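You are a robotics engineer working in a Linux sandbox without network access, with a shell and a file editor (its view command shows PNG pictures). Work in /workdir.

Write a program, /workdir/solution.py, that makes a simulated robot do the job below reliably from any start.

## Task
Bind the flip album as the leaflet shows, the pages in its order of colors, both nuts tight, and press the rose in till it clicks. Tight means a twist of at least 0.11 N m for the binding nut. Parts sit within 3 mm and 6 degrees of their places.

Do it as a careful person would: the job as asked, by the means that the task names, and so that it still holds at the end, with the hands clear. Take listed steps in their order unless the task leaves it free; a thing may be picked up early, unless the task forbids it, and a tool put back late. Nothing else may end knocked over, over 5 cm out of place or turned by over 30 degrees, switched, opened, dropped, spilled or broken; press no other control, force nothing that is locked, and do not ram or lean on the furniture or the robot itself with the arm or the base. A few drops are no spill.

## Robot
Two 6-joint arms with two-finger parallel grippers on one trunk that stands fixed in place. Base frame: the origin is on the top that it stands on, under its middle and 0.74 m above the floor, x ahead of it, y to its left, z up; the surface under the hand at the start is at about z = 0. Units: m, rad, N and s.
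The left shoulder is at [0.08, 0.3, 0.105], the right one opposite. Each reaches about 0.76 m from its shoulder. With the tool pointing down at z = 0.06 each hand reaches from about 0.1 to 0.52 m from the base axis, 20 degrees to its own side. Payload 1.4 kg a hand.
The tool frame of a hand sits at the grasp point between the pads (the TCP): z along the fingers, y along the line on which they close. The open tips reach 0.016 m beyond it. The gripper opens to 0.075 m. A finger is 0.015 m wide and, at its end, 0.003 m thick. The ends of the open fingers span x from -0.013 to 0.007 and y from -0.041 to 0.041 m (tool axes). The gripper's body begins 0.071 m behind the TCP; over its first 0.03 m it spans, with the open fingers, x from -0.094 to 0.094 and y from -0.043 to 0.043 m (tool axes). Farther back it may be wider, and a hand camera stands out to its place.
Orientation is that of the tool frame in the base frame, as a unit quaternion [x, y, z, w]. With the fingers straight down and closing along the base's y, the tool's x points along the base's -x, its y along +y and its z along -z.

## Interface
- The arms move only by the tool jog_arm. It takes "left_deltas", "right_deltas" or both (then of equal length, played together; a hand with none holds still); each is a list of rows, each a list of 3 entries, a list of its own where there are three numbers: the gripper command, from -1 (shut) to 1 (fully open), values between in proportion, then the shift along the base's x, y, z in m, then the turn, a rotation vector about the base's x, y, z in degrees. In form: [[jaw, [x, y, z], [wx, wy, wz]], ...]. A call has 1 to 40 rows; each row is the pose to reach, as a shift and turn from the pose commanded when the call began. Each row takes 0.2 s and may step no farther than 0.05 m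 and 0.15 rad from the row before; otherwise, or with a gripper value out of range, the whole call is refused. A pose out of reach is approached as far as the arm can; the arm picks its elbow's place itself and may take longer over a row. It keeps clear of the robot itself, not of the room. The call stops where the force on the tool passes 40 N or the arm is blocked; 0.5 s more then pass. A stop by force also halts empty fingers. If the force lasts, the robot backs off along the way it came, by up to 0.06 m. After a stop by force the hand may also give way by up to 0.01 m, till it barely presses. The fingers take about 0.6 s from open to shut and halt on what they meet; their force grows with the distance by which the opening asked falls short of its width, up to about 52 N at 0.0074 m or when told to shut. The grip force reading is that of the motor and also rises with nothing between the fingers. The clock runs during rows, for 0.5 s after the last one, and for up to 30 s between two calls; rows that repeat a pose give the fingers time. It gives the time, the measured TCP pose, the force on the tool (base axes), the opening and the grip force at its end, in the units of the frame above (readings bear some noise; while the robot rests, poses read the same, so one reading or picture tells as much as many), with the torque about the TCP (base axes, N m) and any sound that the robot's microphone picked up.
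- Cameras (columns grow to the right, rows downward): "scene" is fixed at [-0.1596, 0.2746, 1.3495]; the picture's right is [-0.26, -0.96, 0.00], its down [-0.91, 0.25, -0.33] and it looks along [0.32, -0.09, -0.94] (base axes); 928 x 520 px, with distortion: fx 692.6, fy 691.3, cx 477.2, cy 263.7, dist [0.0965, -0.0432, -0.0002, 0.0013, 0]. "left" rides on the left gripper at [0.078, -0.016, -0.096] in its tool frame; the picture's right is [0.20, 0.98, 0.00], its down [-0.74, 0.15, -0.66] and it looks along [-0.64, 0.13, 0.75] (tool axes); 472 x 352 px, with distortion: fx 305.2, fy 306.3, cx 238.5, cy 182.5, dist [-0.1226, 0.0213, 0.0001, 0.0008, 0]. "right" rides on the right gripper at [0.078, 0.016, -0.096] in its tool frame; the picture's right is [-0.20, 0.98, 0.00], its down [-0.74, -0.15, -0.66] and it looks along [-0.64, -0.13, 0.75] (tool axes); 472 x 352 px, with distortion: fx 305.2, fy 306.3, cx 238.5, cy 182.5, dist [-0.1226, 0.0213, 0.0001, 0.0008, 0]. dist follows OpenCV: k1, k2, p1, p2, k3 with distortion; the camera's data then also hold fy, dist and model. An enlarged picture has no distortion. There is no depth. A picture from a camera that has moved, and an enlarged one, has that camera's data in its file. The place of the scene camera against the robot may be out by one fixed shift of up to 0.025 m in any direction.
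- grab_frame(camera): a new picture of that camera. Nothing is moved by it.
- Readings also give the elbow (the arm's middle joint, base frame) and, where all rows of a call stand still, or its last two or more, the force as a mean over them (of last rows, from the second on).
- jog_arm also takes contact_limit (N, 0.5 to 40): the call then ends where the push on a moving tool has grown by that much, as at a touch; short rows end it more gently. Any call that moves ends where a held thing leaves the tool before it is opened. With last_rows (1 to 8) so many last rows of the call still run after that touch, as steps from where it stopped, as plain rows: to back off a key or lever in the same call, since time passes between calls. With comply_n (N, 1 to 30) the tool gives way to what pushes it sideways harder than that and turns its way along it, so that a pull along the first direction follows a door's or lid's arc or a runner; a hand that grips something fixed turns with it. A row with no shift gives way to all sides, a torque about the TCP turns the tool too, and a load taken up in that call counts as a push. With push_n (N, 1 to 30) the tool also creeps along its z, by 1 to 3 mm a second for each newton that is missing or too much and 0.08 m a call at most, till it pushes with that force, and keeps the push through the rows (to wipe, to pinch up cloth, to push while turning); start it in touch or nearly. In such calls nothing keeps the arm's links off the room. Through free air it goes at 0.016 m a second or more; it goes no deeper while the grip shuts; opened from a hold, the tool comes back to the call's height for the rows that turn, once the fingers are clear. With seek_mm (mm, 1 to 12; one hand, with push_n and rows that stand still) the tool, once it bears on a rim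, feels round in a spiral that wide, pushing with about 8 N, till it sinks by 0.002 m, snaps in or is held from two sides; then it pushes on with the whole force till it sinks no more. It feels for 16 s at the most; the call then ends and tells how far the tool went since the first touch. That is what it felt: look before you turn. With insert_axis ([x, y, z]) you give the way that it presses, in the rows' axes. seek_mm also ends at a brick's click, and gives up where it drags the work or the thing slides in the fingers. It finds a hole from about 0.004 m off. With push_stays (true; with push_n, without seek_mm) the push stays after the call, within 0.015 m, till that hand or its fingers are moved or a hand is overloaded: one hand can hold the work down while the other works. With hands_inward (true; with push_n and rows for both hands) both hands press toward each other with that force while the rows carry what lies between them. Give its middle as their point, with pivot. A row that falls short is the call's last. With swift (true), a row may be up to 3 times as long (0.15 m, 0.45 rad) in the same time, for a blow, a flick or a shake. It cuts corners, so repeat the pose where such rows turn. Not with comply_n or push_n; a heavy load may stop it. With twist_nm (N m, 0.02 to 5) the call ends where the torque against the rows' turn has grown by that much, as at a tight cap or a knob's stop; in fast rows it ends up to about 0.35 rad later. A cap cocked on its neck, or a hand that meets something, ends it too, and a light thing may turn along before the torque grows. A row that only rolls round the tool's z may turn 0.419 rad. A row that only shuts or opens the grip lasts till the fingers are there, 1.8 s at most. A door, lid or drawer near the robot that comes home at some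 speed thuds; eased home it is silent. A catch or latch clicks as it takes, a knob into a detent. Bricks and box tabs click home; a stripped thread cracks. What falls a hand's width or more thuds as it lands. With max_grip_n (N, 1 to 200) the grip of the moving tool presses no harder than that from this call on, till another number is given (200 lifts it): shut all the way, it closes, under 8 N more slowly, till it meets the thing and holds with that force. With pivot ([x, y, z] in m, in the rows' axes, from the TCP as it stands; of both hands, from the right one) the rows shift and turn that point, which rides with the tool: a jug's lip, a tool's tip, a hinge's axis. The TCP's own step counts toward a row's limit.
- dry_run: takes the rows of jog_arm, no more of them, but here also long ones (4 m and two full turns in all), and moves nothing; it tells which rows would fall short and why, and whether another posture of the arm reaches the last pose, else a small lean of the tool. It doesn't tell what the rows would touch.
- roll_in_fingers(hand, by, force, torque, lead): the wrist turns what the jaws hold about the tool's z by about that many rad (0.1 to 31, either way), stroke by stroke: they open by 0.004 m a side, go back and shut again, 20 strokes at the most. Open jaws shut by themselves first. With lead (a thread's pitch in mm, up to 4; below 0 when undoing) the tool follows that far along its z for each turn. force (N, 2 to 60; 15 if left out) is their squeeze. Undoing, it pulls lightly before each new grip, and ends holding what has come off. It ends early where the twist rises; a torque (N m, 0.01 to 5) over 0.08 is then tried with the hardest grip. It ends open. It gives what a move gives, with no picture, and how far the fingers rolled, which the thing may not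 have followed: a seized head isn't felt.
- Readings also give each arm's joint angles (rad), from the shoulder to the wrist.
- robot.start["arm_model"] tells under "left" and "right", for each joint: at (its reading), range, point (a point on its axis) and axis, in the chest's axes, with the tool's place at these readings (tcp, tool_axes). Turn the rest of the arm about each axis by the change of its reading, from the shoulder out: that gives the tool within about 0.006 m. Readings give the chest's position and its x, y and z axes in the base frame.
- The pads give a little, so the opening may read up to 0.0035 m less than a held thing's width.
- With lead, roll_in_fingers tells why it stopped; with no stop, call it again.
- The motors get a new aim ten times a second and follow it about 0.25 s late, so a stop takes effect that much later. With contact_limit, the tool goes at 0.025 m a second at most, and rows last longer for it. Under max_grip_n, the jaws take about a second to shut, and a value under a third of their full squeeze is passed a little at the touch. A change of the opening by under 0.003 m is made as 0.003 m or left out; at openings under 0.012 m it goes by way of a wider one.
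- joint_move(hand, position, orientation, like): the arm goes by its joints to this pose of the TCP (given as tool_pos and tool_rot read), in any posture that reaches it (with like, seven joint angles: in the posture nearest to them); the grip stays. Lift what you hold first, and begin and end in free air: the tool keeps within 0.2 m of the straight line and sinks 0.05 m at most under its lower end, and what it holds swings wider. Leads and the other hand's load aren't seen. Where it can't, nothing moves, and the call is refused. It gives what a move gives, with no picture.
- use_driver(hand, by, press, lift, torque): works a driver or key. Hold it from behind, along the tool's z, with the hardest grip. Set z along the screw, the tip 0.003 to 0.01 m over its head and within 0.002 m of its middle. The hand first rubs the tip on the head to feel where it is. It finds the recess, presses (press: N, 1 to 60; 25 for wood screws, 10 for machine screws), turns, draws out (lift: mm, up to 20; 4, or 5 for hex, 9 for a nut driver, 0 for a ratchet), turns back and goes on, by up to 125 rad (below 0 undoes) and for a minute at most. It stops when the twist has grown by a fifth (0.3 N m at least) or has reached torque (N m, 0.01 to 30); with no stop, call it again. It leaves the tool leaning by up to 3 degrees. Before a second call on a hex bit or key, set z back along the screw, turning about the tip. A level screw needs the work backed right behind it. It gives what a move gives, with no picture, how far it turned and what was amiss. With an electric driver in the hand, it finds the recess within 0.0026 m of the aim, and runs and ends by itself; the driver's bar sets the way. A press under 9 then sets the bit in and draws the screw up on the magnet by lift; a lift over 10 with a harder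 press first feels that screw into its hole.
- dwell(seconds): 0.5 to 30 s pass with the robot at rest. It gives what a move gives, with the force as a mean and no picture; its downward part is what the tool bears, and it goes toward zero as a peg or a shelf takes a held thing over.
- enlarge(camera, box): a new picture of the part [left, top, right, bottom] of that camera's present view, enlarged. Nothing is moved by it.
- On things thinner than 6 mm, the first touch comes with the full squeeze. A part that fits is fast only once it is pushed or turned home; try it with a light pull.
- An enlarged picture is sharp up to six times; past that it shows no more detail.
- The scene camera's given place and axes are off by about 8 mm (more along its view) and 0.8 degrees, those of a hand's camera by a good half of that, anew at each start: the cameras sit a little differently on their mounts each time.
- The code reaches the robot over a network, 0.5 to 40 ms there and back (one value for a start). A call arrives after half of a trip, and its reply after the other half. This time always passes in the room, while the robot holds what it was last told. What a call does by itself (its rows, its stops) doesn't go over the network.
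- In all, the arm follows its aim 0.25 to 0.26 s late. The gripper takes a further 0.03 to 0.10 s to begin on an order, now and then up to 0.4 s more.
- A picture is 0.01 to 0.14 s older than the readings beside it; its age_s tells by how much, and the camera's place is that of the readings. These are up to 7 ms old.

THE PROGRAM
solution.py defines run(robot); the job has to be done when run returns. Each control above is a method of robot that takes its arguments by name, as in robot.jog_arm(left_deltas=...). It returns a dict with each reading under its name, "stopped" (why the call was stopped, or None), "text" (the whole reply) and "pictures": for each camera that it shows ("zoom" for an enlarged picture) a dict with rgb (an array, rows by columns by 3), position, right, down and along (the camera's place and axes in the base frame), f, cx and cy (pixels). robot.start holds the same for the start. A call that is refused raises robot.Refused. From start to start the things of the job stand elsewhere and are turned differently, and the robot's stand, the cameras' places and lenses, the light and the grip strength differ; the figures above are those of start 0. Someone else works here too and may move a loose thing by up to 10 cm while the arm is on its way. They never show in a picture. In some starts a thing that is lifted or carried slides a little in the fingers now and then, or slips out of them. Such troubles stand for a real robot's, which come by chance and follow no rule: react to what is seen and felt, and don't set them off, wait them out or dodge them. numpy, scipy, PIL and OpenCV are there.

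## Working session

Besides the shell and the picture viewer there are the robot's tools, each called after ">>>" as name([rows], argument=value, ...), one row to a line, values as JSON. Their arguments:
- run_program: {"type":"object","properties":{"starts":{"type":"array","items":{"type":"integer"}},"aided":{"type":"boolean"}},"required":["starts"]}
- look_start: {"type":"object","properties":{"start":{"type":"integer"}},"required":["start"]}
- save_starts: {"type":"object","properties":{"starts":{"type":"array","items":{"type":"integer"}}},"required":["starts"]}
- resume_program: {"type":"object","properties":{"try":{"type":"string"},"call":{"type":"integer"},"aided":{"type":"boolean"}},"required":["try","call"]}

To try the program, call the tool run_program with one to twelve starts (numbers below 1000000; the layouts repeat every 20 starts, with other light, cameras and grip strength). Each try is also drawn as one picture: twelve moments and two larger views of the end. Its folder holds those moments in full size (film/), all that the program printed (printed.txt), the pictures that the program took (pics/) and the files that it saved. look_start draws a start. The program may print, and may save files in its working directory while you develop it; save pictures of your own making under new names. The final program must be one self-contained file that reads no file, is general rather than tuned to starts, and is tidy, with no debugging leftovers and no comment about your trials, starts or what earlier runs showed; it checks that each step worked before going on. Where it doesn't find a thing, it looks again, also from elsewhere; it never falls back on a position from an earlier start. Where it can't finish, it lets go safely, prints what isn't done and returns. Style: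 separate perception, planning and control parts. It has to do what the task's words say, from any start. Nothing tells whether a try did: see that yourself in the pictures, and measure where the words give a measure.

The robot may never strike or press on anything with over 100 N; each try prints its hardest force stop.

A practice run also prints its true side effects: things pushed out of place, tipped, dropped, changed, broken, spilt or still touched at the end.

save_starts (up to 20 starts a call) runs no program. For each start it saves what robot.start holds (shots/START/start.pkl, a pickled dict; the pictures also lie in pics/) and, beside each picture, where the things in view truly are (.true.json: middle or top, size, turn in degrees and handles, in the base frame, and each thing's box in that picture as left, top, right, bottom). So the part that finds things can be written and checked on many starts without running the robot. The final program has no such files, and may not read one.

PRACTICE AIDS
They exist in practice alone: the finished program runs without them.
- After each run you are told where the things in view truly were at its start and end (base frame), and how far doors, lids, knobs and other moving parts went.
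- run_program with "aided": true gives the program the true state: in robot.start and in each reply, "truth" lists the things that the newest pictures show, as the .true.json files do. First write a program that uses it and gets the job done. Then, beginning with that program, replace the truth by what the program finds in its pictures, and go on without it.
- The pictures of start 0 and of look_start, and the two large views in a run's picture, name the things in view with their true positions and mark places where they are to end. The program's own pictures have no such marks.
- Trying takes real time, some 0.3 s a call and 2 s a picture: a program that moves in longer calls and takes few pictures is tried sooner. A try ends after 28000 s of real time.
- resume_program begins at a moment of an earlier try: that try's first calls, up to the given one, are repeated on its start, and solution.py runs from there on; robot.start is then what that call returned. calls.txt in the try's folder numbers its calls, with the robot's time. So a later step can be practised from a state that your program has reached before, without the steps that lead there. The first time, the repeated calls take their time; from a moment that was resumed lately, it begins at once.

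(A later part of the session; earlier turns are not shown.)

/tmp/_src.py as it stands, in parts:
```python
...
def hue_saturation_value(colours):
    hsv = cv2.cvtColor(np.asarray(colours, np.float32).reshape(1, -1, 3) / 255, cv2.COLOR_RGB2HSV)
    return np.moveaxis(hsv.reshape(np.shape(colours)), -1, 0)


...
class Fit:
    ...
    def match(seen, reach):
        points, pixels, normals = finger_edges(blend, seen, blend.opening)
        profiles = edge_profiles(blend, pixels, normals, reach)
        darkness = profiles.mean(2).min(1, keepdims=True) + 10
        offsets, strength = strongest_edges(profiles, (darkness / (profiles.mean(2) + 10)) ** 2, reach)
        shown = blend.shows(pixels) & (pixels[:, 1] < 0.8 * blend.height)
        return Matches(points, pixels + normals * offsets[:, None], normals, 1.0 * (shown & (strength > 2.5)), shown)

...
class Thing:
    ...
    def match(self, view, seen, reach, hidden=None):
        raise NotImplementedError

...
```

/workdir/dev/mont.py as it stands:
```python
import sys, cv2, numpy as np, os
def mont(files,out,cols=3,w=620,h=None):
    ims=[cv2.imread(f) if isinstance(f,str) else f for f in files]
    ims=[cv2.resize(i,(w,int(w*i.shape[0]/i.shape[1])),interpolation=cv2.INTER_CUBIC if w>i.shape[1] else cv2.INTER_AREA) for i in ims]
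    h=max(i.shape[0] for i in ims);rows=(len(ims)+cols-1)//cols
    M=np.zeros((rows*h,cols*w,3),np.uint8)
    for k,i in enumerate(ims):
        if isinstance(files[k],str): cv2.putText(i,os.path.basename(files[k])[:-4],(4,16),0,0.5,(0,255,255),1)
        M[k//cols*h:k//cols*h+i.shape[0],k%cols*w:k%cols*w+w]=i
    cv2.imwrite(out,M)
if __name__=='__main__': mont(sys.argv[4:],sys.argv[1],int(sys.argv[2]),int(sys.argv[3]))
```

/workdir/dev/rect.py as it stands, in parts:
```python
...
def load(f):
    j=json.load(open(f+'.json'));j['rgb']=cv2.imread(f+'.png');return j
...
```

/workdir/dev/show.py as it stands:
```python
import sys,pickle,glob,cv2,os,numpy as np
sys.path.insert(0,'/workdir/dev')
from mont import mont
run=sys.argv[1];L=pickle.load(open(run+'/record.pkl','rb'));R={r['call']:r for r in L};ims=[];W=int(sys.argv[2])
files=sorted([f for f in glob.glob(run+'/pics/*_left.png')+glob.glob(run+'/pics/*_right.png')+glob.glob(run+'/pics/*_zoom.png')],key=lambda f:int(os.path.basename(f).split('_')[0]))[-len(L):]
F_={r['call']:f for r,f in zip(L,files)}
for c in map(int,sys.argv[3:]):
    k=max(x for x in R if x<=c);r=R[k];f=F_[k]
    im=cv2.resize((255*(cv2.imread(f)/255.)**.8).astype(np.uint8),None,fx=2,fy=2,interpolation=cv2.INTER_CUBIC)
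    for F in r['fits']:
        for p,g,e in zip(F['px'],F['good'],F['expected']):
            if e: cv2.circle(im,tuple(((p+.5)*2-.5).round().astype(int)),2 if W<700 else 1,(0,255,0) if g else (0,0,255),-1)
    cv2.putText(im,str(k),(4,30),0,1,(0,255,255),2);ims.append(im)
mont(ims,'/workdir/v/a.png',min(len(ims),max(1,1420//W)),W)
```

```bash
cd /workdir; cat > /tmp/t3.py <<'E'
exec(open('/workdir/dev/load.py').read())
D=pickle.load(open('/tmp/col1.pkl','rb'))
def ch(c): c=np.log(c);return c-c.mean()
for ref in (None,'finger','fingermean','mat','bright','grey'):
    print('==',ref)
    if ref:
        R={k:ch(d[ref]) for k,d in D.items() if ref in d};mean=np.median(list(R.values()),0);print('usual',np.exp(mean).round(4).tolist(),'sd',np.std(list(R.values()),0)*100, 'ext',np.abs(np.array(list(R.values()))-mean).max(0)*100)
    for n in('yellow','spacer','green','blue','purple','pink','front','mat'):
        C=np.array([d[n]/(np.exp(R[k]-mean) if ref else 1) for k,d in D.items() if n in d and (not ref or k in R)])
        h,s,v=hue_saturation_value(C);h=np.where(h<15,h+360,h)
        print('  %-7s n%d hue %.1f sd %.1f [%.0f %.0f] sat %.2f sd %.3f [%.2f %.2f] v [%.2f %.2f]'%(n,len(C),h.mean(),h.std(),h.min(),h.max(),s.mean(),s.std(),s.min(),s.max(),v.min(),v.max()))
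E
python3 /tmp/t3.py
```

```text
== None
  yellow  n22 hue 47.4 sd 2.0 [45 53] sat 0.62 sd 0.025 [0.56 0.65] v [0.71 0.99]
  spacer  n47 hue 32.6 sd 1.9 [28 37] sat 0.45 sd 0.036 [0.38 0.53] v [0.54 0.83]
  green   n47 hue 106.0 sd 9.1 [89 138] sat 0.32 sd 0.026 [0.27 0.38] v [0.37 0.64]
  blue    n24 hue 213.8 sd 1.5 [212 218] sat 0.42 sd 0.045 [0.33 0.57] v [0.53 0.83]
  purple  n46 hue 279.5 sd 8.1 [253 297] sat 0.35 sd 0.023 [0.30 0.40] v [0.40 0.71]
  pink    n47 hue 350.6 sd 4.5 [341 360] sat 0.36 sd 0.029 [0.25 0.42] v [0.50 1.00]
  front   n25 hue 347.6 sd 4.3 [333 354] sat 0.50 sd 0.024 [0.42 0.52] v [0.35 0.66]
  mat     n48 hue 230.4 sd 69.3 [25 362] sat 0.08 sd 0.048 [0.00 0.25] v [0.26 0.44]
== finger
usual [1.076799988746643, 1.000599980354309, 0.930899977684021] sd [4.33 1.27 4.04] ext [17.48  4.45 12.74]
  yellow  n22 hue 47.4 sd 1.4 [46 52] sat 0.62 sd 0.015 [0.58 0.63] v [0.73 0.96]
  spacer  n47 hue 32.5 sd 0.9 [31 34] sat 0.45 sd 0.011 [0.42 0.47] v [0.55 0.79]
  green   n47 hue 104.6 sd 2.3 [99 109] sat 0.32 sd 0.009 [0.30 0.33] v [0.38 0.64]
  blue    n24 hue 214.1 sd 0.8 [212 216] sat 0.42 sd 0.012 [0.39 0.44] v [0.51 0.82]
  purple  n46 hue 280.8 sd 2.9 [274 288] sat 0.35 sd 0.010 [0.32 0.37] v [0.42 0.73]
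  pink    n47 hue 350.8 sd 1.9 [345 355] sat 0.36 sd 0.022 [0.24 0.40] v [0.49 0.98]
  front   n25 hue 348.4 sd 0.8 [346 349] sat 0.50 sd 0.014 [0.46 0.54] v [0.40 0.66]
  mat     n48 hue 233.7 sd 36.5 [122 372] sat 0.05 sd 0.022 [0.00 0.09] v [0.25 0.43]
== fingermean
usual [1.0758999586105347, 0.9998000264167786, 0.9312999844551086] sd [4.27 1.24 3.98] ext [16.89  4.43 12.29]
  yellow  n22 hue 47.3 sd 1.4 [46 52] sat 0.62 sd 0.014 [0.58 0.63] v [0.73 0.96]
  spacer  n47 hue 32.5 sd 0.8 [31 34] sat 0.45 sd 0.009 [0.44 0.47] v [0.55 0.80]
  green   n47 hue 104.5 sd 1.9 [100 109] sat 0.32 sd 0.008 [0.31 0.34] v [0.38 0.64]
  blue    n24 hue 214.0 sd 0.8 [212 215] sat 0.42 sd 0.012 [0.39 0.45] v [0.50 0.82]
  purple  n46 hue 280.8 sd 2.4 [275 287] sat 0.35 sd 0.009 [0.33 0.37] v [0.41 0.73]
  pink    n47 hue 350.9 sd 1.9 [344 354] sat 0.36 sd 0.023 [0.24 0.39] v [0.49 0.97]
  front   n25 hue 348.5 sd 0.7 [346 350] sat 0.50 sd 0.013 [0.46 0.53] v [0.40 0.65]
  mat     n48 hue 232.6 sd 34.9 [133 358] sat 0.05 sd 0.020 [0.01 0.09] v [0.25 0.44]
== mat
usual [0.9800999760627747, 0.9904000163078308, 1.0298999547958374] sd [4.17 1.71 3.63] ext [14.17  5.1   9.09]
  yellow  n22 hue 47.4 sd 2.5 [45 55] sat 0.61 sd 0.016 [0.58 0.65] v [0.72 0.98]
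  spacer  n47 hue 32.7 sd 2.0 [30 39] sat 0.45 sd 0.016 [0.42 0.48] v [0.55 0.80]
  green   n47 hue 104.9 sd 3.6 [97 114] sat 0.32 sd 0.017 [0.28 0.35] v [0.38 0.65]
  blue    n24 hue 214.4 sd 2.3 [209 218] sat 0.42 sd 0.018 [0.39 0.45] v [0.50 0.81]
  purple  n46 hue 280.3 sd 4.2 [268 292] sat 0.35 sd 0.014 [0.32 0.39] v [0.41 0.75]
  pink    n47 hue 350.8 sd 3.3 [337 357] sat 0.36 sd 0.027 [0.24 0.40] v [0.50 0.97]
  front   n25 hue 348.0 sd 1.8 [345 351] sat 0.50 sd 0.017 [0.46 0.52] v [0.41 0.62]
  mat     n48 hue 227.5 sd 0.0 [228 228] sat 0.05 sd 0.000 [0.05 0.05] v [0.25 0.44]
== bright
usual [1.070199966430664, 1.0054999589920044, 0.9312000274658203] sd [3.29 0.97 3.02] ext [14.26  3.69 10.36]
  yellow  n22 hue 47.0 sd 1.2 [46 51] sat 0.62 sd 0.014 [0.59 0.64] v [0.73 0.97]
  spacer  n47 hue 32.4 sd 0.8 [30 34] sat 0.46 sd 0.011 [0.43 0.48] v [0.56 0.80]
  green   n47 hue 104.3 sd 2.0 [100 109] sat 0.32 sd 0.009 [0.30 0.34] v [0.38 0.63]
  blue    n24 hue 213.9 sd 0.8 [212 215] sat 0.41 sd 0.014 [0.38 0.45] v [0.51 0.81]
  purple  n46 hue 280.9 sd 2.3 [276 288] sat 0.35 sd 0.010 [0.33 0.38] v [0.41 0.72]
  pink    n47 hue 351.2 sd 1.5 [346 353] sat 0.36 sd 0.020 [0.26 0.39] v [0.50 0.99]
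  front   n25 hue 348.9 sd 1.1 [346 351] sat 0.51 sd 0.012 [0.46 0.52] v [0.41 0.65]
  mat     n48 hue 230.8 sd 42.0 [132 371] sat 0.05 sd 0.023 [0.00 0.12] v [0.26 0.44]
== grey
usual [1.06850004196167, 0.9923999905586243, 0.9445000290870667] sd [3.55 1.03 3.32] ext [14.24  3.67 10.41]
  yellow  n22 hue 47.1 sd 1.0 [46 50] sat 0.62 sd 0.012 [0.59 0.63] v [0.72 0.98]
  spacer  n47 hue 32.3 sd 0.6 [31 33] sat 0.46 sd 0.009 [0.43 0.48] v [0.55 0.80]
  green   n47 hue 104.2 sd 2.1 [100 109] sat 0.32 sd 0.008 [0.31 0.34] v [0.38 0.63]
  blue    n24 hue 214.1 sd 0.7 [212 216] sat 0.41 sd 0.015 [0.39 0.45] v [0.51 0.81]
  purple  n46 hue 281.1 sd 2.0 [276 288] sat 0.35 sd 0.009 [0.32 0.37] v [0.41 0.72]
  pink    n47 hue 351.2 sd 1.4 [348 354] sat 0.36 sd 0.020 [0.25 0.39] v [0.49 0.99]
  front   n25 hue 348.6 sd 1.1 [346 351] sat 0.50 sd 0.011 [0.46 0.52] v [0.40 0.66]
  mat     n48 hue 226.5 sd 43.0 [21 331] sat 0.05 sd 0.019 [0.02 0.09] v [0.25 0.44]
```

```bash
cd /workdir; for s in 120 122 123 127 128 129; do echo "=== $s"; n=$(grep -n LETGO runs/047_start$s/log.txt | tail -1 | cut -d: -f1); tail -n +$n runs/047_start$s/log.txt | grep -E "^c" | grep -v "dry " | cut -c1-130 | head -22; done; grep -c LETGO runs/047_*/log.txt
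```

```text
=== 120
c390 LETGO blue 13 14 [0.2166 0.2429 0.0704]
c390 SETBACK blue 0.0648 [0.2166 0.2429 0.0704]
c397 sight back 0.2545 112 (8.4 -13.4 -12.2 | -3.8 -3.5 -0.0) -5.898 6.394
c397 layer blue 0.1145 56 [-0.5 -1.9 -4.7 -0.6 -1.2 -0.4] 5.371
c397 layer blue 0.1139 56 [-1.6 -0.8 14.2 -3 -0 30] 10.97
c397 layer blue 0.1316 57 [-0.5 -1.3 7.3 -0.5 -1.2 4.9] 3.943
c397 layer blue 0.1635 74 [0.8 -0.7 18.2 -0.4 -1.5 3.5] 9.917
c401 sight back 0.2855 89 (-4.9 -11.3 -1.2 | 2.6 5.6 2.8) 5.112 5.894
c401 layer blue 0.2208 55 [-0.4 -0.8 6 -0.7 -0.7 -1.7] 5.077
c401 layer blue 0.1431 56 [0.4 0.6 11.9 0.4 0.2 13.4] 2.479
c401 layer blue 0.1653 62 [0.4 0.5 12.2 0.4 0.3 13] 2.373
c401 layer blue 0.1607 60 [0.4 0.4 12.3 0.4 0.5 12.8] 2.38
c409 spotted blue [0.2304 0.2434 0.0249] [29 -42 -104]
c446 sight blue 1 250 (-1.8 -0.9 -2.5 | -0.6 0.3 -0.4) 22.49 43.25
c451 sight blue 0.9694 273 (3.0 -0.7 0.0 | -0.1 -0.5 0.5) 21.99 43.13
c454 !! jog_arm None {'left hand out of reach, approached as far as the arm can': "row 4 (row 4: the arm would meet the robot's bo
c455 grip blue 3 0.0313 11.5 (0.5 -1.9 -2.1 | -0.2 -0.1 -0.1)
c456 !! jog_arm None {'left hand out of reach, approached as far as the arm can': "row 1 (row 1: the arm would meet the robot's bo
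c468 sight blue 0.9881 253 (-3.4 5.4 -1.2 | 6.0 1.0 -0.2) 24.8 49.16
c476 sight blue 0.9867 271 (4.2 -0.2 -0.1 | 0.4 -0.8 0.2) 24.58 49.52
c481 grip blue 131 0 0.2 (-0.5 -14.6 -3.2 | 3.4 0.5 1.3)
c491 sight back 0.2045 48 (19.2 14.3 -21.7 | 2.4 2.7 -3.5) -16.24 2.908
=== 122
c192 LETGO pink 15 18 [0.2136 0.2028 0.0716]
c192 SETBACK pink 0.0656 [0.2136 0.2028 0.0716]
c199 sight back 0.4747 246 (-2.2 -15.2 -0.5 | -0.4 -1.1 -3.0) 5.505 1.13
c199 layer pink 0.2797 86 [0.6 0.5 -6 0.6 0.8 -3] 1.929
c199 layer pink 0.3078 96 [1.5 -0 -5.1 -0.6 -0.3 14.2] 12.87
c199 layer pink 0.2134 69 [1.6 -1.2 3.5 1.6 -0 1.5] 15.31
c199 layer pink 0.207 69 [1.8 -1.7 6.6 1.6 0 0.2] 12.74
c203 sight back 0.5117 208 (0.8 -12.2 -5.2 | 2.2 -3.7 -5.0) 0.8369 4.295
c203 layer pink 0.3599 112 [1 1.9 -5.9 1 1.5 -3.4] 3.78
c203 layer pink 0.2954 68 [2.3 0.3 -5.2 1.3 0.3 8.2] 10.12
c203 layer pink 0.2492 92 [1.1 -0.8 -0 1.1 -1.4 0.5] 10.7
c203 layer pink 0.2031 73 [-0 -0.8 5.4 -0.3 -1 -1.3] 8.18
c207 spotted pink [0.2274 0.1689 0.0137] [-0.1 -0.1 -126.3]
c218 sight back 0.3912 42 (0.4 -6.6 -6.9 | -7.7 -2.5 -0.1) -0.9288 8.068
c254 !! jog_arm None {'left hand out of reach, approached as far as the arm can': "row 15 (row 15: the arm would meet the robot's 
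c261 !! jog_arm None {'left hand out of reach, approached as far as the arm can': "row 7 (row 7: the arm would meet the robot's bo
c367 spotted back [0.2507 0.1731 0.0082] [-1.6 0.3 -122.4]
c372 sight back 0.462 54 (1.0 2.1 -6.0 | 3.2 -1.9 -1.1) 2.173 3.827
c408 !! jog_arm None {'left hand out of reach, approached as far as the arm can': "row 15 (row 15: the arm would meet the robot's 
c415 !! jog_arm None {'left hand out of reach, approached as far as the arm can': "row 7 (row 7: the arm would meet the robot's bo
c541 Traceback (most recent call last):
=== 123
c150 LETGO spacer 20 21 [0.2479 0.1816 0.0675]
c150 SETBACK spacer 0.0255 [0.2479 0.1816 0.0675]
c158 sight back 0.6576 85 (-1.2 -0.1 -0.2 | -0.0 -0.2 0.3) 5.775 0.2358
c158 layer spacer 0.08351 10 [0.6 -1.4 2.6 0.3 -1.6 -4.8] 4.773
c158 layer spacer 0.1521 16 [1.7 -2.4 1.9 1.1 -2.1 12.7] 7.041
c158 layer spacer 0.1148 11 [1 -2.6 12.1 1 -2.2 9.6] 2.028
c158 layer spacer 0.06649 8 [0.9 -2.1 14.1 0.6 -2.1 6.9] 4.684
c162 sight back 0.6899 91 (-1.4 -0.3 0.1 | -0.1 -0.6 0.0) 6.131 0.5717
c162 layer spacer 0 0 (0.0 -0.0 0.0 | -0.0 -0.0 0.0) 2.644e-05
c162 layer spacer 0.0948 7 [0.3 0.3 8.7 0 0.2 15.3] 4.198
c162 layer spacer 0.1249 9 [0.2 0.1 7 -0.1 0.1 14.7] 4.928
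c162 layer spacer 0.1401 10 [-1.2 -0.4 15.1 -2.4 -0.3 0.2] 9.549
c166 spotted spacer [0.2485 0.1806 0.0141] [-2.4 -1.4 56.9]
c172 sight back 0.6876 132 (-0.2 0.4 0.1 | -0.0 -0.1 0.0) 6.065 0.117
c176 spotted back [0.2686 0.1678 0.006] [-0.3 -0.3 -122.4]
c179 sight back 0.6994 134 (1.1 -0.5 -0.3 | -0.2 0.2 -0.2) 5.731 0.1615
c189 spotted back [0.2679 0.1671 0.0056] [-0.6 -0 -122.7]
c192 sight back 0.6639 125 (-0.3 -1.0 1.0 | 0.0 0.2 0.4) 6.508 0.2926
c196 spotted back [0.2676 0.1664 0.0062] [-0.3 -0.5 -122.8]
c199 sight back 0.6534 122 (-0.8 -1.1 -0.0 | -0.3 0.4 0.5) 6.197 0.08183
c209 spotted back [0.2677 0.1681 0.0064] [-0.3 0.3 -122.4]
c212 sight back 0.6772 131 (2.2 0.4 -0.4 | 0.2 -0.0 -0.4) 6.084 0.1903
=== 127
c312 LETGO yellow 13 14 [0.2095 0.1964 0.0691]
c312 SETBACK yellow 0.0645 [0.2095 0.1964 0.0691]
c320 sight back 0.3218 127 (-3.1 -0.3 -0.6 | -0.1 0.2 0.3) 5.375 0.185
c320 layer yellow 0.2509 97 [-0.1 1.2 -7.7 -0.2 1 -4.7] 6.438
c320 layer yellow 0.1813 86 [1.3 0.2 -2.7 1 -0.8 4] 14.93
c320 layer yellow 0.2182 105 [0.6 -0.3 -0.7 0.6 -0.5 2] 15.15
c320 layer yellow 0.2502 117 [-0.1 -0.7 1.1 -0.1 -0 -0.2] 15.42
c324 sight back 0.4085 174 (-2.4 -0.0 -2.3 | -3.3 -0.1 0.3) 3.698 3.31
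c324 spotted back [0.2164 0.195 0.0001] [9.9 -19.2 -122.8]
c324 layer yellow 0.9883 359 [0.0616 0.021 0.3402 0.0606 0.0122 -0.0985] 18.53
c324 == checkpoint stack the spacer
c328 sight back 0.8705 318 (0.3 -0.4 -0.6 | 0.6 0.3 -0.3) -0.5855 18.32
c332 spotted back [0.2167 0.1945 -0.0002] [10.9 -20.4 -122.7]
c336 sight back 0.8605 314 (0.0 -0.9 -0.4 | -0.9 -0.0 -0.3) -0.8312 18.01
c340 spotted back [0.2167 0.1944 -0.0003] [10.9 -20.3 -122.6]
c345 sight back 0.8291 290 (0.8 -1.9 -0.1 | -0.9 -0.3 -0.2) -0.9999 17.94
c349 spotted back [0.2163 0.1938 -0.0001] [11.1 -20.3 -122.9]
c354 sight back 0.7723 283 (0.1 -1.9 -0.3 | -1.1 -0.2 0.1) -1.015 17.79
c358 spotted back [0.2166 0.194 -0] [11.2 -20.4 -122.9]
c364 sight back 0.8395 309 (0.9 -1.5 -0.6 | -0.7 -0.6 -0.1) -1.063 18.37
c368 spotted back [0.2171 0.1948 -0.0003] [11 -20.1 -122.6]
c374 sight back 0.8376 306 (1.5 -1.2 -0.4 | -0.3 -0.4 -0.3) -1.096 18.42
=== 128
c155 LETGO pink 9 15 [0.1987 0.2071 0.0981]
c155 SETBACK pink 0.0655 [0.1987 0.2071 0.0981]
c162 sight back 0.5309 221 (-0.3 0.6 -5.1 | 3.6 0.4 0.0) 0.9349 3.576
c162 spotted back [0.2375 0.1491 0.0079] [-10.4 6.6 -105.2]
c162 layer pink 0.9078 229 (12.6 10.7 -27.2 | 0.7 -0.2 -0.7) 10.7
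c162 == checkpoint stack the spacer
c166 sight back 0.849 324 (1.7 -1.4 -0.7 | -0.1 -0.3 -0.3) 7.605 10.88
c191 spotted back [0.2363 0.1482 0.0081] [-10.5 6.8 -105.4]
c195 sight back 0.827 310 (-1.0 0.0 -0.6 | 0.1 -0.2 0.1) 7.422 10.8
c361 Traceback (most recent call last):
=== 129
c112 LETGO spacer 26 31 [0.2521 0.2323 0.0825]
c112 SETBACK spacer 0.0244 [0.2521 0.2323 0.0825]
c119 sight back 0.8038 162 (0.2 -0.1 -1.3 | -0.2 -0.1 0.0) 4.735 0.2168
c119 layer spacer 0.0774 11 [0.1 -0.6 -3.1 0.1 -1.3 -2.9] 0.7683
c119 layer spacer 0.1188 12 [0.4 -0.3 3.8 -0 -1.5 12.7] 5.704
c119 layer spacer 0.09247 10 [0.3 -0.6 4.8 -0 -1.6 12] 4.682
c119 layer spacer 0.1225 13 [0.8 0 18 -0.6 -1.3 2.6] 9.879
c123 sight back 0.7297 95 (0.2 -2.3 -2.0 | -4.8 -1.2 -0.8) 4.028 4.949
c123 layer spacer 0.3436 29 [0.9 -0.7 -6.9 0.8 -0.5 -2.8] 8.442
c123 layer spacer 0.1714 11 [-1.2 -0.3 5 -1.5 -0.2 12.4] 7.997
c123 layer spacer 0.1633 10 [0.9 -0.2 7.9 0.9 -0.1 10.1] 5.904
c123 layer spacer 0.09909 9 [0 -0.1 13 -0.4 -0 3.8] 6.504
c127 spotted spacer [0.268 0.2328 0.0144] [-0.3 -0.1 77.3]
c134 spotted back [0.2693 0.2249 0.0064] [-0.3 -0 -107.6]
c137 sight back 0.8305 201 (1.0 0.4 -0.6 | 0.2 0.1 -0.4) 5.822 0.1511
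c142 grip back 3 0.0554 8.4 (-0.4 0.4 -3.3 | -0.1 0.1 -0.1)
c143 held 0.7181 144 (0.8 -0.0 0.1 | -0.3 0.1 -0.2)
c147 held 0.8056 162 (-0.1 0.0 0.1 | 0.1 0.1 -0.0)
c157 sight back 0.8152 216 (-0.4 -2.6 -0.0 | -0.3 0.1 0.3) 5.998 0.2956
c163 sight back 0.8467 204 (1.4 0.8 0.1 | 0.1 -0.2 -0.4) 6.11 0.2576
c168 grip back 3 0.0554 10.5 (-0.5 0.4 -3.4 | 0.1 0.0 0.0)
c169 held 0.7029 148 (1.0 -0.0 -0.0 | -0.3 0.1 -0.2)
runs/047_start120/log.txt:3
runs/047_start121/log.txt:10
runs/047_start122/log.txt:2
runs/047_start123/log.txt:2
runs/047_start124/log.txt:1
runs/047_start125/log.txt:1
runs/047_start126/log.txt:0
runs/047_start127/log.txt:4
runs/047_start128/log.txt:1
runs/047_start129/log.txt:2
runs/047_start130/log.txt:9
runs/047_start131/log.txt:12
```

```bash
cd /workdir; python3 - <<'E'
import glob,re,numpy as np
for n in('nut','rose'):
    S=[]
    for f in glob.glob('runs/04[0-7]_*/log.txt'):
        if '124' in f: continue
        for l in open(f):
            m=re.match(r'c(\d+) close %s (\S+) (\d+) (\S+) (\[.*\]) (\S+) (\S+)'%n,l)
            if m: S.append((round(float(m[2])+float(m[4]),2),float(m[2]),float(m[4]),f[5:-8],m[1],m[5],m[6],m[7]))
    S.sort();print(n,len(S),np.histogram([s[0] for s in S],np.arange(.5,2.01,.1))[0])
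    for s in S:
        if .95<s[0]<(1.45 if n=='nut' else 1.25): print('  ',*s)
E
python3 dev/show.py runs/047_start125 640 113 117
```

```text
nut 350 [  0   1   0   1   4   1   5  17  29  14  12  20 114 125   1]
   0.96 0.639 0.322 047_start130 957 [0.2517 0.0972 0.0167] 2.242 3.402
   0.97 0.6429 0.3286 047_start130 958 [0.2517 0.0971 0.0169] 2.727 3.521
   1.06 0.666 0.3965 040_start4 83 [0.2407 0.3176 0.0269] 65.51 14.25
   1.11 0.6066 0.4991 041_start18 617 [0.3015 0.2217 0.0151] 90.69 3.813
   1.12 0.662 0.4543 041_start18 549 [0.3009 0.2227 0.0153] 89.99 4.055
   1.12 0.6667 0.456 040_start4 77 [0.2462 0.3222 0.0175] 81.72 5.9
   1.13 0.623 0.5025 041_start18 536 [0.3006 0.2224 0.0156] 90.84 4.329
   1.13 0.6556 0.4759 046_start108 90 [0.1983 0.4385 0.0056] 72.25 -6.303
   1.21 0.5251 0.6883 040_start9 477 [0.2822 0.2856 0.0605] 94.67 49.06
   1.24 0.6889 0.5548 040_start4 84 [0.2187 0.3571 0.0746] 65.26 61.93
   1.25 0.6022 0.649 046_start111 489 [0.3134 0.2006 0.0654] 0.3035 52.32
   1.26 0.6022 0.6529 046_start106 507 [0.3054 0.2041 0.0665] 0.4724 53.36
   1.26 0.6764 0.5869 041_start18 563 [0.3 0.2226 0.0159] 90.26 4.65
   1.26 0.837 0.4222 040_start12 1014 [0.2429 0.1257 0.0673] 0.5204 54.21
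   1.26 0.837 0.4263 046_start108 947 [0.2049 0.171 0.067] 0.3475 53.9
   1.27 0.6129 0.6552 047_start130 868 [0.308 0.2119 0.066] 1.034 52.84
   1.27 0.8178 0.4572 045_start18 574 [0.1986 0.088 0.0668] 0.5742 53.73
   1.28 0.6222 0.6583 046_start108 738 [0.2491 0.2517 0.0656] 0.4379 52.49
   1.28 0.6452 0.6383 046_start107 455 [0.2788 0.2 0.0662] 1.149 53.05
   1.28 0.7556 0.5242 046_start108 91 [0.1746 0.3968 0.0768] 72.21 64.95
   1.28 0.8444 0.4388 046_start102 749 [0.2347 0.1339 0.0668] 0.9165 53.72
   1.29 0.6222 0.6721 045_start18 512 [0.2622 0.1482 0.0649] 0.7212 51.8
   1.29 0.6333 0.6597 046_start103 468 [0.3 0.1995 0.066] 0.4529 52.92
   1.29 0.8183 0.4692 046_start103 650 [0.2465 0.1247 0.067] 0.1186 53.86
   1.29 0.8379 0.4536 046_start13 642 [0.2442 0.134 0.0672] 0.1752 54.06
   1.3 0.6667 0.6341 046_start15 480 [0.2679 0.1413 0.0659] 0.3498 52.82
   1.3 0.8185 0.4841 040_start14 818 [0.2457 0.0262 0.067] 0.5548 53.86
   1.31 0.6111 0.6963 046_start102 519 [0.2876 0.206 0.0648] 1.369 51.58
   1.31 0.7292 0.579 041_start18 576 [0.3002 0.2217 0.0157] 90.41 4.482
   1.31 0.8516 0.4562 040_start4 978 [0.252 0.1325 0.0671] 0.2916 54
   1.32 0.6653 0.6582 040_start12 697 [0.2935 0.1984 0.0655] 0.913 52.35
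   1.32 0.8393 0.4811 046_start14 908 [0.2378 0.0289 0.067] 0.2971 53.88
   1.33 0.6445 0.6828 047_start121 721 [0.2347 0.0645 0.0196] 63.48 6.614
   1.33 0.6667 0.6667 040_start14 543 [0.3124 0.0862 0.0659] 0.4852 52.83
   1.33 0.8412 0.4925 046_start111 714 [0.2644 0.1239 0.067] 0.2938 53.91
   1.33 0.8501 0.4764 046_start19 736 [0.2491 0.0312 0.067] 0.6117 53.89
   1.33 0.8741 0.4533 046_start15 736 [0.201 0.0821 0.0669] 0.3269 53.83
   1.33 0.8815 0.4487 046_start107 748 [0.2219 0.128 0.0673] 0.0754 54.2
   1.34 0.6556 0.6837 046_start14 587 [0.3092 0.0856 0.0655] 0.4195 52.38
   1.34 0.6889 0.6464 040_start19 625 [0.311 0.0957 0.0656] 0.1364 52.52
   1.34 0.6889 0.6479 046_start19 526 [0.3148 0.0937 0.0664] 0.1972 53.25
   1.35 0.637 0.7145 046_start101 544 [0.3006 0.214 0.0659] 1.227 52.78
   1.35 0.6556 0.6897 040_start4 738 [0.2975 0.2113 0.0659] 0.6171 52.79
   1.35 0.6905 0.658 046_start13 435 [0.2913 0.2081 0.0662] 0.393 53.06
   1.35 0.6905 0.6615 040_start13 508 [0.3054 0.1989 0.0666] 1.075 53.42
   1.35 0.8519 0.4962 047_start131 844 [0.2668 0.1253 0.0673] 0.231 54.15
   1.35 0.8575 0.4895 040_start5 666 [0.2478 0.1756 0.0673] 0.1798 54.23
   1.36 0.6237 0.7316 040_start16 531 [0.3 0.2046 0.0663] 1.311 53.12
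   1.36 0.7963 0.5633 047_start130 1033 [0.262 0.1364 0.0672] 0.2855 54.1
   1.37 0.6607 0.7112 040_start9 615 [0.2966 0.2619 0.0657] 1.274 52.5
   1.38 0.8516 0.5265 040_start9 841 [0.2634 0.1792 0.0675] 0.1063 54.36
   1.39 0.7323 0.657 047_start121 755 [0.3042 0.2149 0.0665] 0.1701 53.37
   1.39 0.863 0.5276 047_start121 921 [0.2631 0.1327 0.0671] 0.1728 53.97
   1.39 0.9374 0.4477 040_start13 751 [0.2551 0.1292 0.0672] 0.1791 54.07
   1.4 0.7207 0.6749 040_start5 456 [0.2852 0.2607 0.0658] 0.2779 52.74
   1.41 0.919 0.492 046_start106 710 [0.2572 0.1296 0.0673] 0.1003 54.17
   1.42 0.7917 0.6315 041_start18 590 [0.2996 0.2215 0.0163] 90.24 5.119
   1.42 0.8529 0.572 047_start130 970 [0.2515 0.0978 0.0173] 1.879 4.052
   1.43 0.801 0.6274 041_start18 603 [0.3 0.2218 0.0164] 90.16 5.18
   1.43 0.9108 0.5228 040_start16 868 [0.2519 0.1286 0.0674] 0.06689 54.35
   1.44 0.7055 0.7306 040_start17 588 [0.2887 0.2701 0.0663] 1.671 53.04
rose 212 [ 7  6 12 10 19 11  4 11  5 14 21 36 42  6  0]
   0.96 0.4323 0.528 040_start13 994 [0.2295 0.6558 0.0149] 59.71 3.267
   0.96 0.6673 0.2976 040_start13 1091 [0.2594 0.5731 0.0085] 65.11 -3.181
   0.97 0.4643 0.5038 040_start13 985 [0.2189 0.6573 0.0223] 57.67 10.68
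   0.97 0.4688 0.5002 040_start14 85 [0.3357 0.2944 0.0118] 27.32 1.009
   0.98 0.428 0.5517 040_start13 960 [0.2755 0.5713 0.0304] 23.27 19.39
   0.98 0.4375 0.5466 040_start13 974 [0.2837 0.5676 0.0218] 22.4 10.82
   0.99 0.4167 0.5697 040_start13 1221 [0.2677 0.5666 0.0488] 25.16 37.88
   0.99 0.4375 0.55 040_start13 1141 [0.2849 0.5687 0.0211] 25.91 10.24
   0.99 0.475 0.5196 040_start13 1007 [0.2789 0.568 0.0222] 26.24 11.36
   1.0 0.4615 0.5377 040_start13 1053 [0.2788 0.5669 0.0239] 24.48 12.97
   1.01 0.4333 0.575 040_start13 1134 [0.284 0.5681 0.0311] 28.67 20.36
   1.02 0.7214 0.3021 040_start13 1166 [0.2579 0.5741 0.0109] 65.78 -0.7071
   1.03 0.4722 0.5625 040_start13 1057 [0.2892 0.5662 0.0239] 18.49 12.8
   1.03 0.7571 0.2744 040_start13 1198 [0.2581 0.5742 0.0109] 63.53 -0.8018
   1.03 0.7631 0.2664 040_start13 959 [0.2587 0.5741 0.0108] 63.44 -0.8924
   1.04 0.736 0.302 040_start13 1048 [0.2599 0.5731 0.0088] 65.09 -2.847
   1.05 0.5794 0.4712 046_start13 848 [0.2658 0.5785 0.0093] 91.5 -2.168
   1.05 0.7742 0.2783 040_start13 935 [0.2598 0.5739 0.0104] 64.09 -1.298
   1.07 0.5455 0.5224 040_start13 1225 [0.2198 0.6594 0.02] 57.2 8.378
   1.08 0.7631 0.3199 040_start13 1015 [0.2618 0.5734 0.0106] 63.99 -1.098
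   1.11 0.8278 0.2825 040_start13 1133 [0.2594 0.574 0.0069] 67.37 -4.688
   1.12 0.8244 0.2979 040_start13 981 [0.2602 0.5738 0.0095] 64.75 -2.181
   1.14 0.6963 0.4462 046_start13 840 [0.2669 0.5786 0.0108] 91.25 -0.6612
   1.17 0.7247 0.4404 040_start9 1028 [0.1426 0.607 0.0105] 81.9 -0.4219
   1.2 0.7333 0.4676 046_start13 841 [0.2672 0.5788 0.0099] 91.45 -1.597
   1.22 0.6777 0.543 040_start13 952 [0.2588 0.5704 0.0151] 67.76 3.514
   1.22 0.8661 0.3529 040_start9 1035 [0.143 0.6074 0.008] 86.88 -3.147
```

View /workdir/v/a.png

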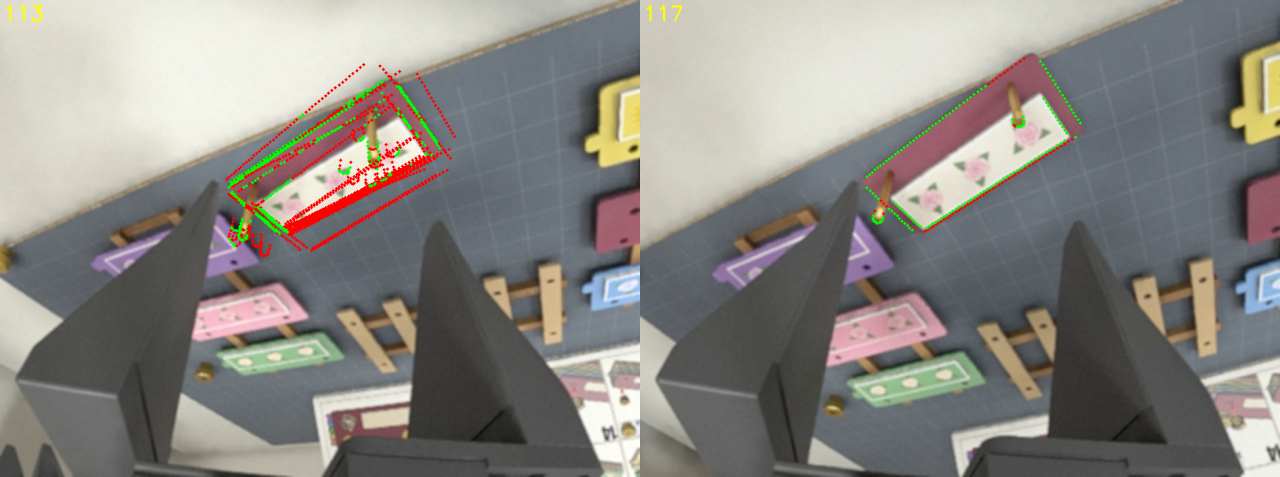

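```bash
cd /workdir; ls runs | cut -c1-3 | uniq -c | tr '\n' ' '; echo; grep -A1 "held thing left" runs/0[0-4]*/log.txt | grep -v "^--" | grep -v "^runs/047" | cut -c1-125 | sed 's/the held thing left.*//' | paste - - | cut -c6-220
```

```text
      1 002       1 003       1 004       1 005       3 006       1 007       1 008      10 009       1 010       1 011       1 012       1 013       1 014       1 015       1 016       1 017       1 018       2 019       6 020       6 021       1 022       2 023       2 024       1 025       1 026       1 027       1 028       1 029       1 030       1 031       1 032       1 033       1 034       1 035       1 036       1 037       1 038      12 039      12 040       1 041       1 042       2 043       2 044       1 045      12 046      12 047 
011_start12/log.txt:c48 !! jog_arm stopped in row 13 (left hand): 	runs/011_start12/log.txt-c48 Traceback (most recent call last):
012_start12/log.txt:c106 !! jog_arm stopped in row 8 (left hand): 	runs/012_start12/log.txt-c107 held 0.4 104 (3.3 1.7 -9.0 | 6.5 -6.0 -0.1)
013_start12/log.txt:c46 !! jog_arm stopped in row 10 (left hand): 	runs/013_start12/log.txt-c46 Traceback (most recent call last):
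014_start12/log.txt:c48 !! jog_arm stopped in row 10 (left hand): 	runs/014_start12/log.txt-c48 Traceback (most recent call last):
032_start12/log.txt:c924 !! jog_arm stopped in row 5 (left hand): 	runs/032_start12/log.txt-c925 206 -167.2 [-0.1 0.2 0.4] [0.01 0.01 -0.02] [('back', [0.275, 0.154, 0.044], -132.0, 55, 0.006)
039_start2/log.txt:c719 !! jog_arm stopped in row 6 (left hand): 	runs/039_start2/log.txt-c719 SETBACK nut 0.0025 [0.2418 0.0645 0.0915]
039_start3/log.txt:c410 !! jog_arm stopped in row 12 (left hand): 	runs/039_start3/log.txt-c410 SETBACK purple 0.0365 [0.2423 0.1421 0.0974]
039_start7/log.txt:c398 !! jog_arm stopped in row 15 (left hand): 	runs/039_start7/log.txt-c398 SETBACK nut 0 [0.2865 0.1063 0.1085]
040_start12/log.txt:c651 !! jog_arm stopped in row 3 (left hand): 	runs/040_start12/log.txt-c651 SETBACK nut 0.009 [0.1406 0.0566 0.0282]
040_start12/log.txt:c652 !! jog_arm stopped in row 1 (left hand): 	runs/040_start12/log.txt-c659 sight back 0.8009 228 (0.3 -0.3 -0.5 | -0.3 -0.2 0.0) 5.487 0.3582
040_start12/log.txt:c895 !! jog_arm stopped in row 3 (left hand): 	runs/040_start12/log.txt-c895 SETBACK nut 0 [0.1421 0.0534 0.0296]
040_start13/log.txt:c246 !! jog_arm stopped in row 6 (left hand): 	runs/040_start13/log.txt-c246    down [-1.5 -1.3 4 -1.5 -0.7 3.7]
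040_start17/log.txt:c361 !! jog_arm stopped in row 6 (left hand): 	runs/040_start17/log.txt-c361 SETBACK purple 0.036 [0.2549 0.0818 0.0859]
046_start110/log.txt:c245 !! jog_arm stopped in row 16 (left hand): 	runs/046_start110/log.txt-c245 SETBACK green 0.044 [0.3152 0.1255 0.1159]
046_start14/log.txt:c370 !! jog_arm stopped in row 6 (left hand): 	runs/046_start14/log.txt-c370 SETBACK blue 0.0299 [0.3881 0.1928 0.0802]
```

```bash
cd /workdir; python3 - <<'E'
import cv2,glob,numpy as np,os
ims=[]
for s,c in((120,397),(122,199),(123,158),(127,320),(128,162),(129,119)):
    import pickle
    L=pickle.load(open(f'runs/047_start{s}/record.pkl','rb'))
    files=sorted(glob.glob(f'runs/047_start{s}/pics/*_left.png')+glob.glob(f'runs/047_start{s}/pics/*_right.png')+glob.glob(f'runs/047_start{s}/pics/*_zoom.png'),key=lambda f:int(os.path.basename(f).split('_')[0]))[-len(L):]
    f=[f for r,f in zip(L,files) if r['call']<=c][-1]
    im=cv2.resize(cv2.imread(f),(472,352));cv2.putText(im,str(s),(5,20),0,.7,(0,255,255),2);ims.append(im)
cv2.imwrite('v/a.png',np.vstack([np.hstack(ims[:3]),np.hstack(ims[3:])]))
E
```

```text
(no output)
```

View /workdir/v/a.png

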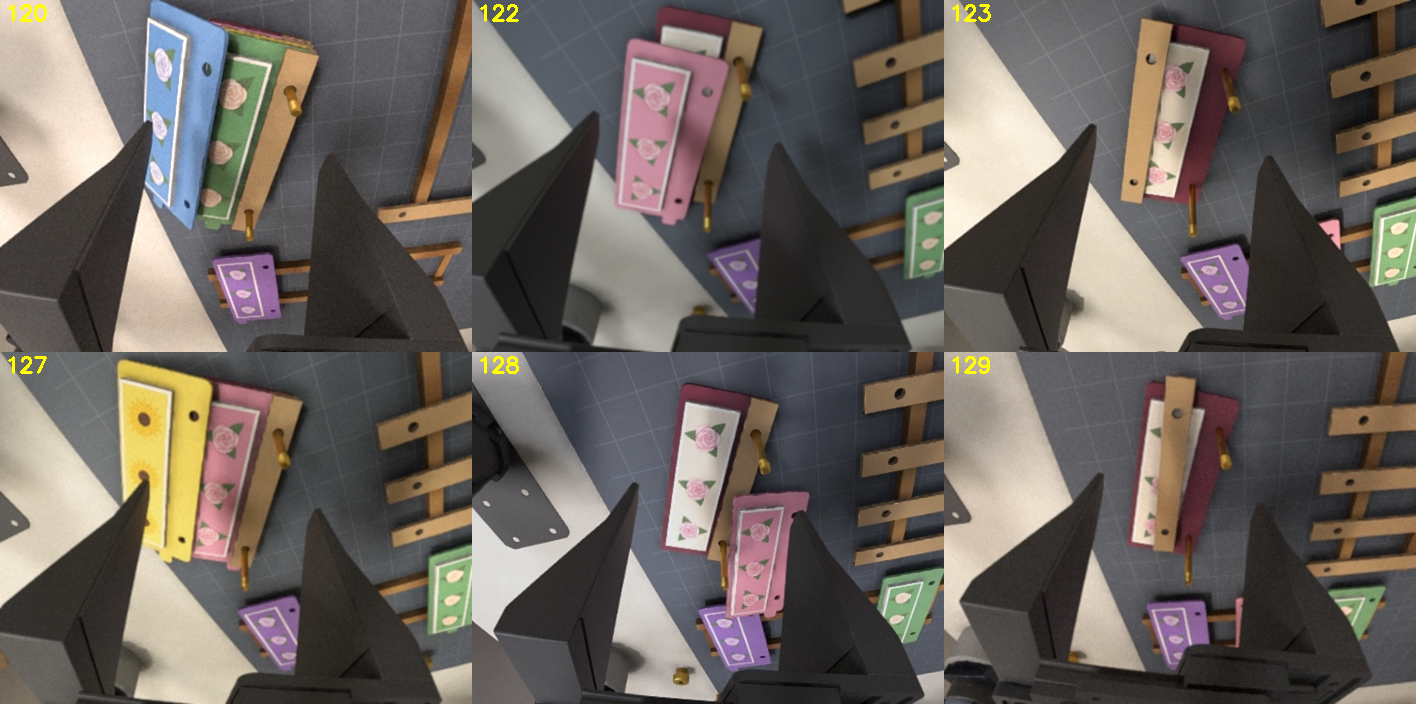

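```bash
cd /workdir; grep -n "\.rgb\|\.image" src/*.py | cut -c1-150; cat src/e_calibration.py; cat > /tmp/t4.py <<'E'
import pickle,numpy as np
D=pickle.load(open('/tmp/col1.pkl','rb'))
print(np.median([d['fingermean'] for d in D.values()],0))
for n in('mat','spacer','green','yellow','bright'):
    for side in('left','right',None):
        X=np.log([(d['fingermean'].mean(),d[n].mean()) for k,d in D.items() if n in d and side in(None,k[1])])
        if len(X)>3: print(n,side,len(X),'sd raw %.3f  normalised %.3f  slope %.2f'%(X[:,1].std(),(X[:,1]-X[:,0]).std(),np.polyfit(X[:,0],X[:,1],1)[0]))
E
python3 /tmp/t4.py
```

```text
src/c_view.py:32:        self.rgb = np.ascontiguousarray(picture["rgb"])
src/c_view.py:33:        self.image = self.rgb.astype(np.float32)
src/c_view.py:34:        self.height, self.width = self.rgb.shape[:2]
src/c_view.py:69:        image = self.image if image is None else image
src/d_boards.py:17:    blend.image = np.mean([view.image for view in views], 0)
src/d_boards.py:19:    grey = np.log(blend.image.mean(2) + 10)
src/d_turned.py:70:        colours = view.sample(cells, cv2.GaussianBlur(view.image, (0, 0), max(0.4 * self.step, 0.3)))
# ------------------------------------------------------------------------------------------- calibration

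class Calibration:
    """Finds the errors of both arms from repeated sightings of boards that lie level at a known height."""

    JITTER = np.diag(np.repeat([0.5 * MM, 0.15 * DEG], 3) ** 2)
    DEPTH_SPREAD = 0.004

    def __init__(self, arms):
        self.arms, self.marks, self.sightings, self.first_fresh = arms, [], [], 0

    def clear(self):
        self.marks, self.sightings, self.first_fresh = [], [], 0

    def disturb(self):
        """Things have been touched, so that later sightings are no longer matched with earlier ones."""
        self.first_fresh = len(self.marks)

    def add(self, arm, fit, z, reach=4 * MM):
        """Notes a sighting and gives its mark. Within the reach it counts as one more of a board sighted before."""
        place = levelled(fit.world, z)
        for index, mark in list(enumerate(self.marks))[self.first_fresh:]:
            if mark.model is fit.model and length(mark.position - place[:3, 3]) < reach:
                break
        else:
            index, mark = len(self.marks), Flat(fit.model, place)
            self.marks.append(mark)
        flip = flat_pose(0, 0, 0, np.pi if fit.model.name == "spacer" and mark.place[:2, 0] @ place[:2, 0] < 0 else 0)
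        held = arm.mount @ fit.seen @ flip
        depth = np.r_[fit.matches.points[fit.good].mean(0) - inverse(fit.seen)[:3, 3], 0, 0, 0] * self.DEPTH_SPREAD
        own, hand = adjoint(flip), adjoint(inverse(held))
        spread = own @ (np.linalg.inv(fit.information + LOOSE_PRIOR) + np.outer(depth, depth)) @ own.T + hand @ self.JITTER @ hand.T
        self.sightings.append((self.arms.index(arm), fit.view.joints, held, np.linalg.inv(spread), index))
        return mark

    def solve(self, scales=(4, 4)):
        """One round for each scale, which is the size in spreads from which a sighting counts as stray."""
        size = len(CalibratedChain.USUAL)
        first_mark = size * len(self.arms)
        prior = np.r_[np.tile(CalibratedChain.SPREAD ** -2, len(self.arms)), np.ones(3 * len(self.marks))]
        for scale in scales:
            normal = np.diag(prior)
            pull = prior * np.r_[np.concatenate([arm.chain.USUAL - arm.chain.errors for arm in self.arms]),
                                 np.zeros(3 * len(self.marks))]
            for arm, joints, held, information, mark in self.sightings:
                hand, slopes = self.arms[arm].chain.sensitivity(joints)
                to_mark = inverse(self.marks[mark].place)
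                error = pose_vector(to_mark @ hand @ held)
                slopes = np.c_[adjoint(to_mark) @ slopes, -np.eye(6)[:, [0, 1, 5]]]
                weighted = slopes.T @ information / (1 + error @ information @ error / scale ** 2)
                at = np.r_[arm * size + np.arange(size), first_mark + 3 * mark + np.arange(3)]
                normal[np.ix_(at, at)] += weighted @ slopes
                pull[at] -= weighted @ error
            step = np.linalg.solve(normal, pull)
            for arm, change in zip(self.arms, step[:first_mark].reshape(-1, size)):
                arm.chain.adopt(arm.chain.errors + change)
            for mark, (x, y, yaw) in zip(self.marks, step[first_mark:].reshape(-1, 3)):
                mark.place = mark.place @ flat_pose(x, y, 0, yaw)
        for arm in self.arms:
            for view in arm.views:
                view.camera = arm.chain.hand(view.joints) @ arm.mount


[49.814278 46.623917 43.00655 ]
mat left 24 sd raw 0.098  normalised 0.093  slope 0.54
mat right 24 sd raw 0.102  normalised 0.088  slope 0.56
mat None 48 sd raw 0.115  normalised 0.093  slope 0.62
spacer left 23 sd raw 0.106  normalised 0.089  slope 0.61
spacer right 24 sd raw 0.103  normalised 0.091  slope 0.55
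spacer None 47 sd raw 0.105  normalised 0.103  slope 0.51
green left 23 sd raw 0.118  normalised 0.103  slope 0.62
green right 24 sd raw 0.117  normalised 0.134  slope 0.40
green None 47 sd raw 0.136  normalised 0.126  slope 0.57
yellow left 22 sd raw 0.091  normalised 0.110  slope 0.37
yellow None 22 sd raw 0.091  normalised 0.110  slope 0.37
bright left 24 sd raw 0.069  normalised 0.088  slope 0.39
bright right 24 sd raw 0.086  normalised 0.096  slope 0.46
bright None 48 sd raw 0.116  normalised 0.105  slope 0.56
```

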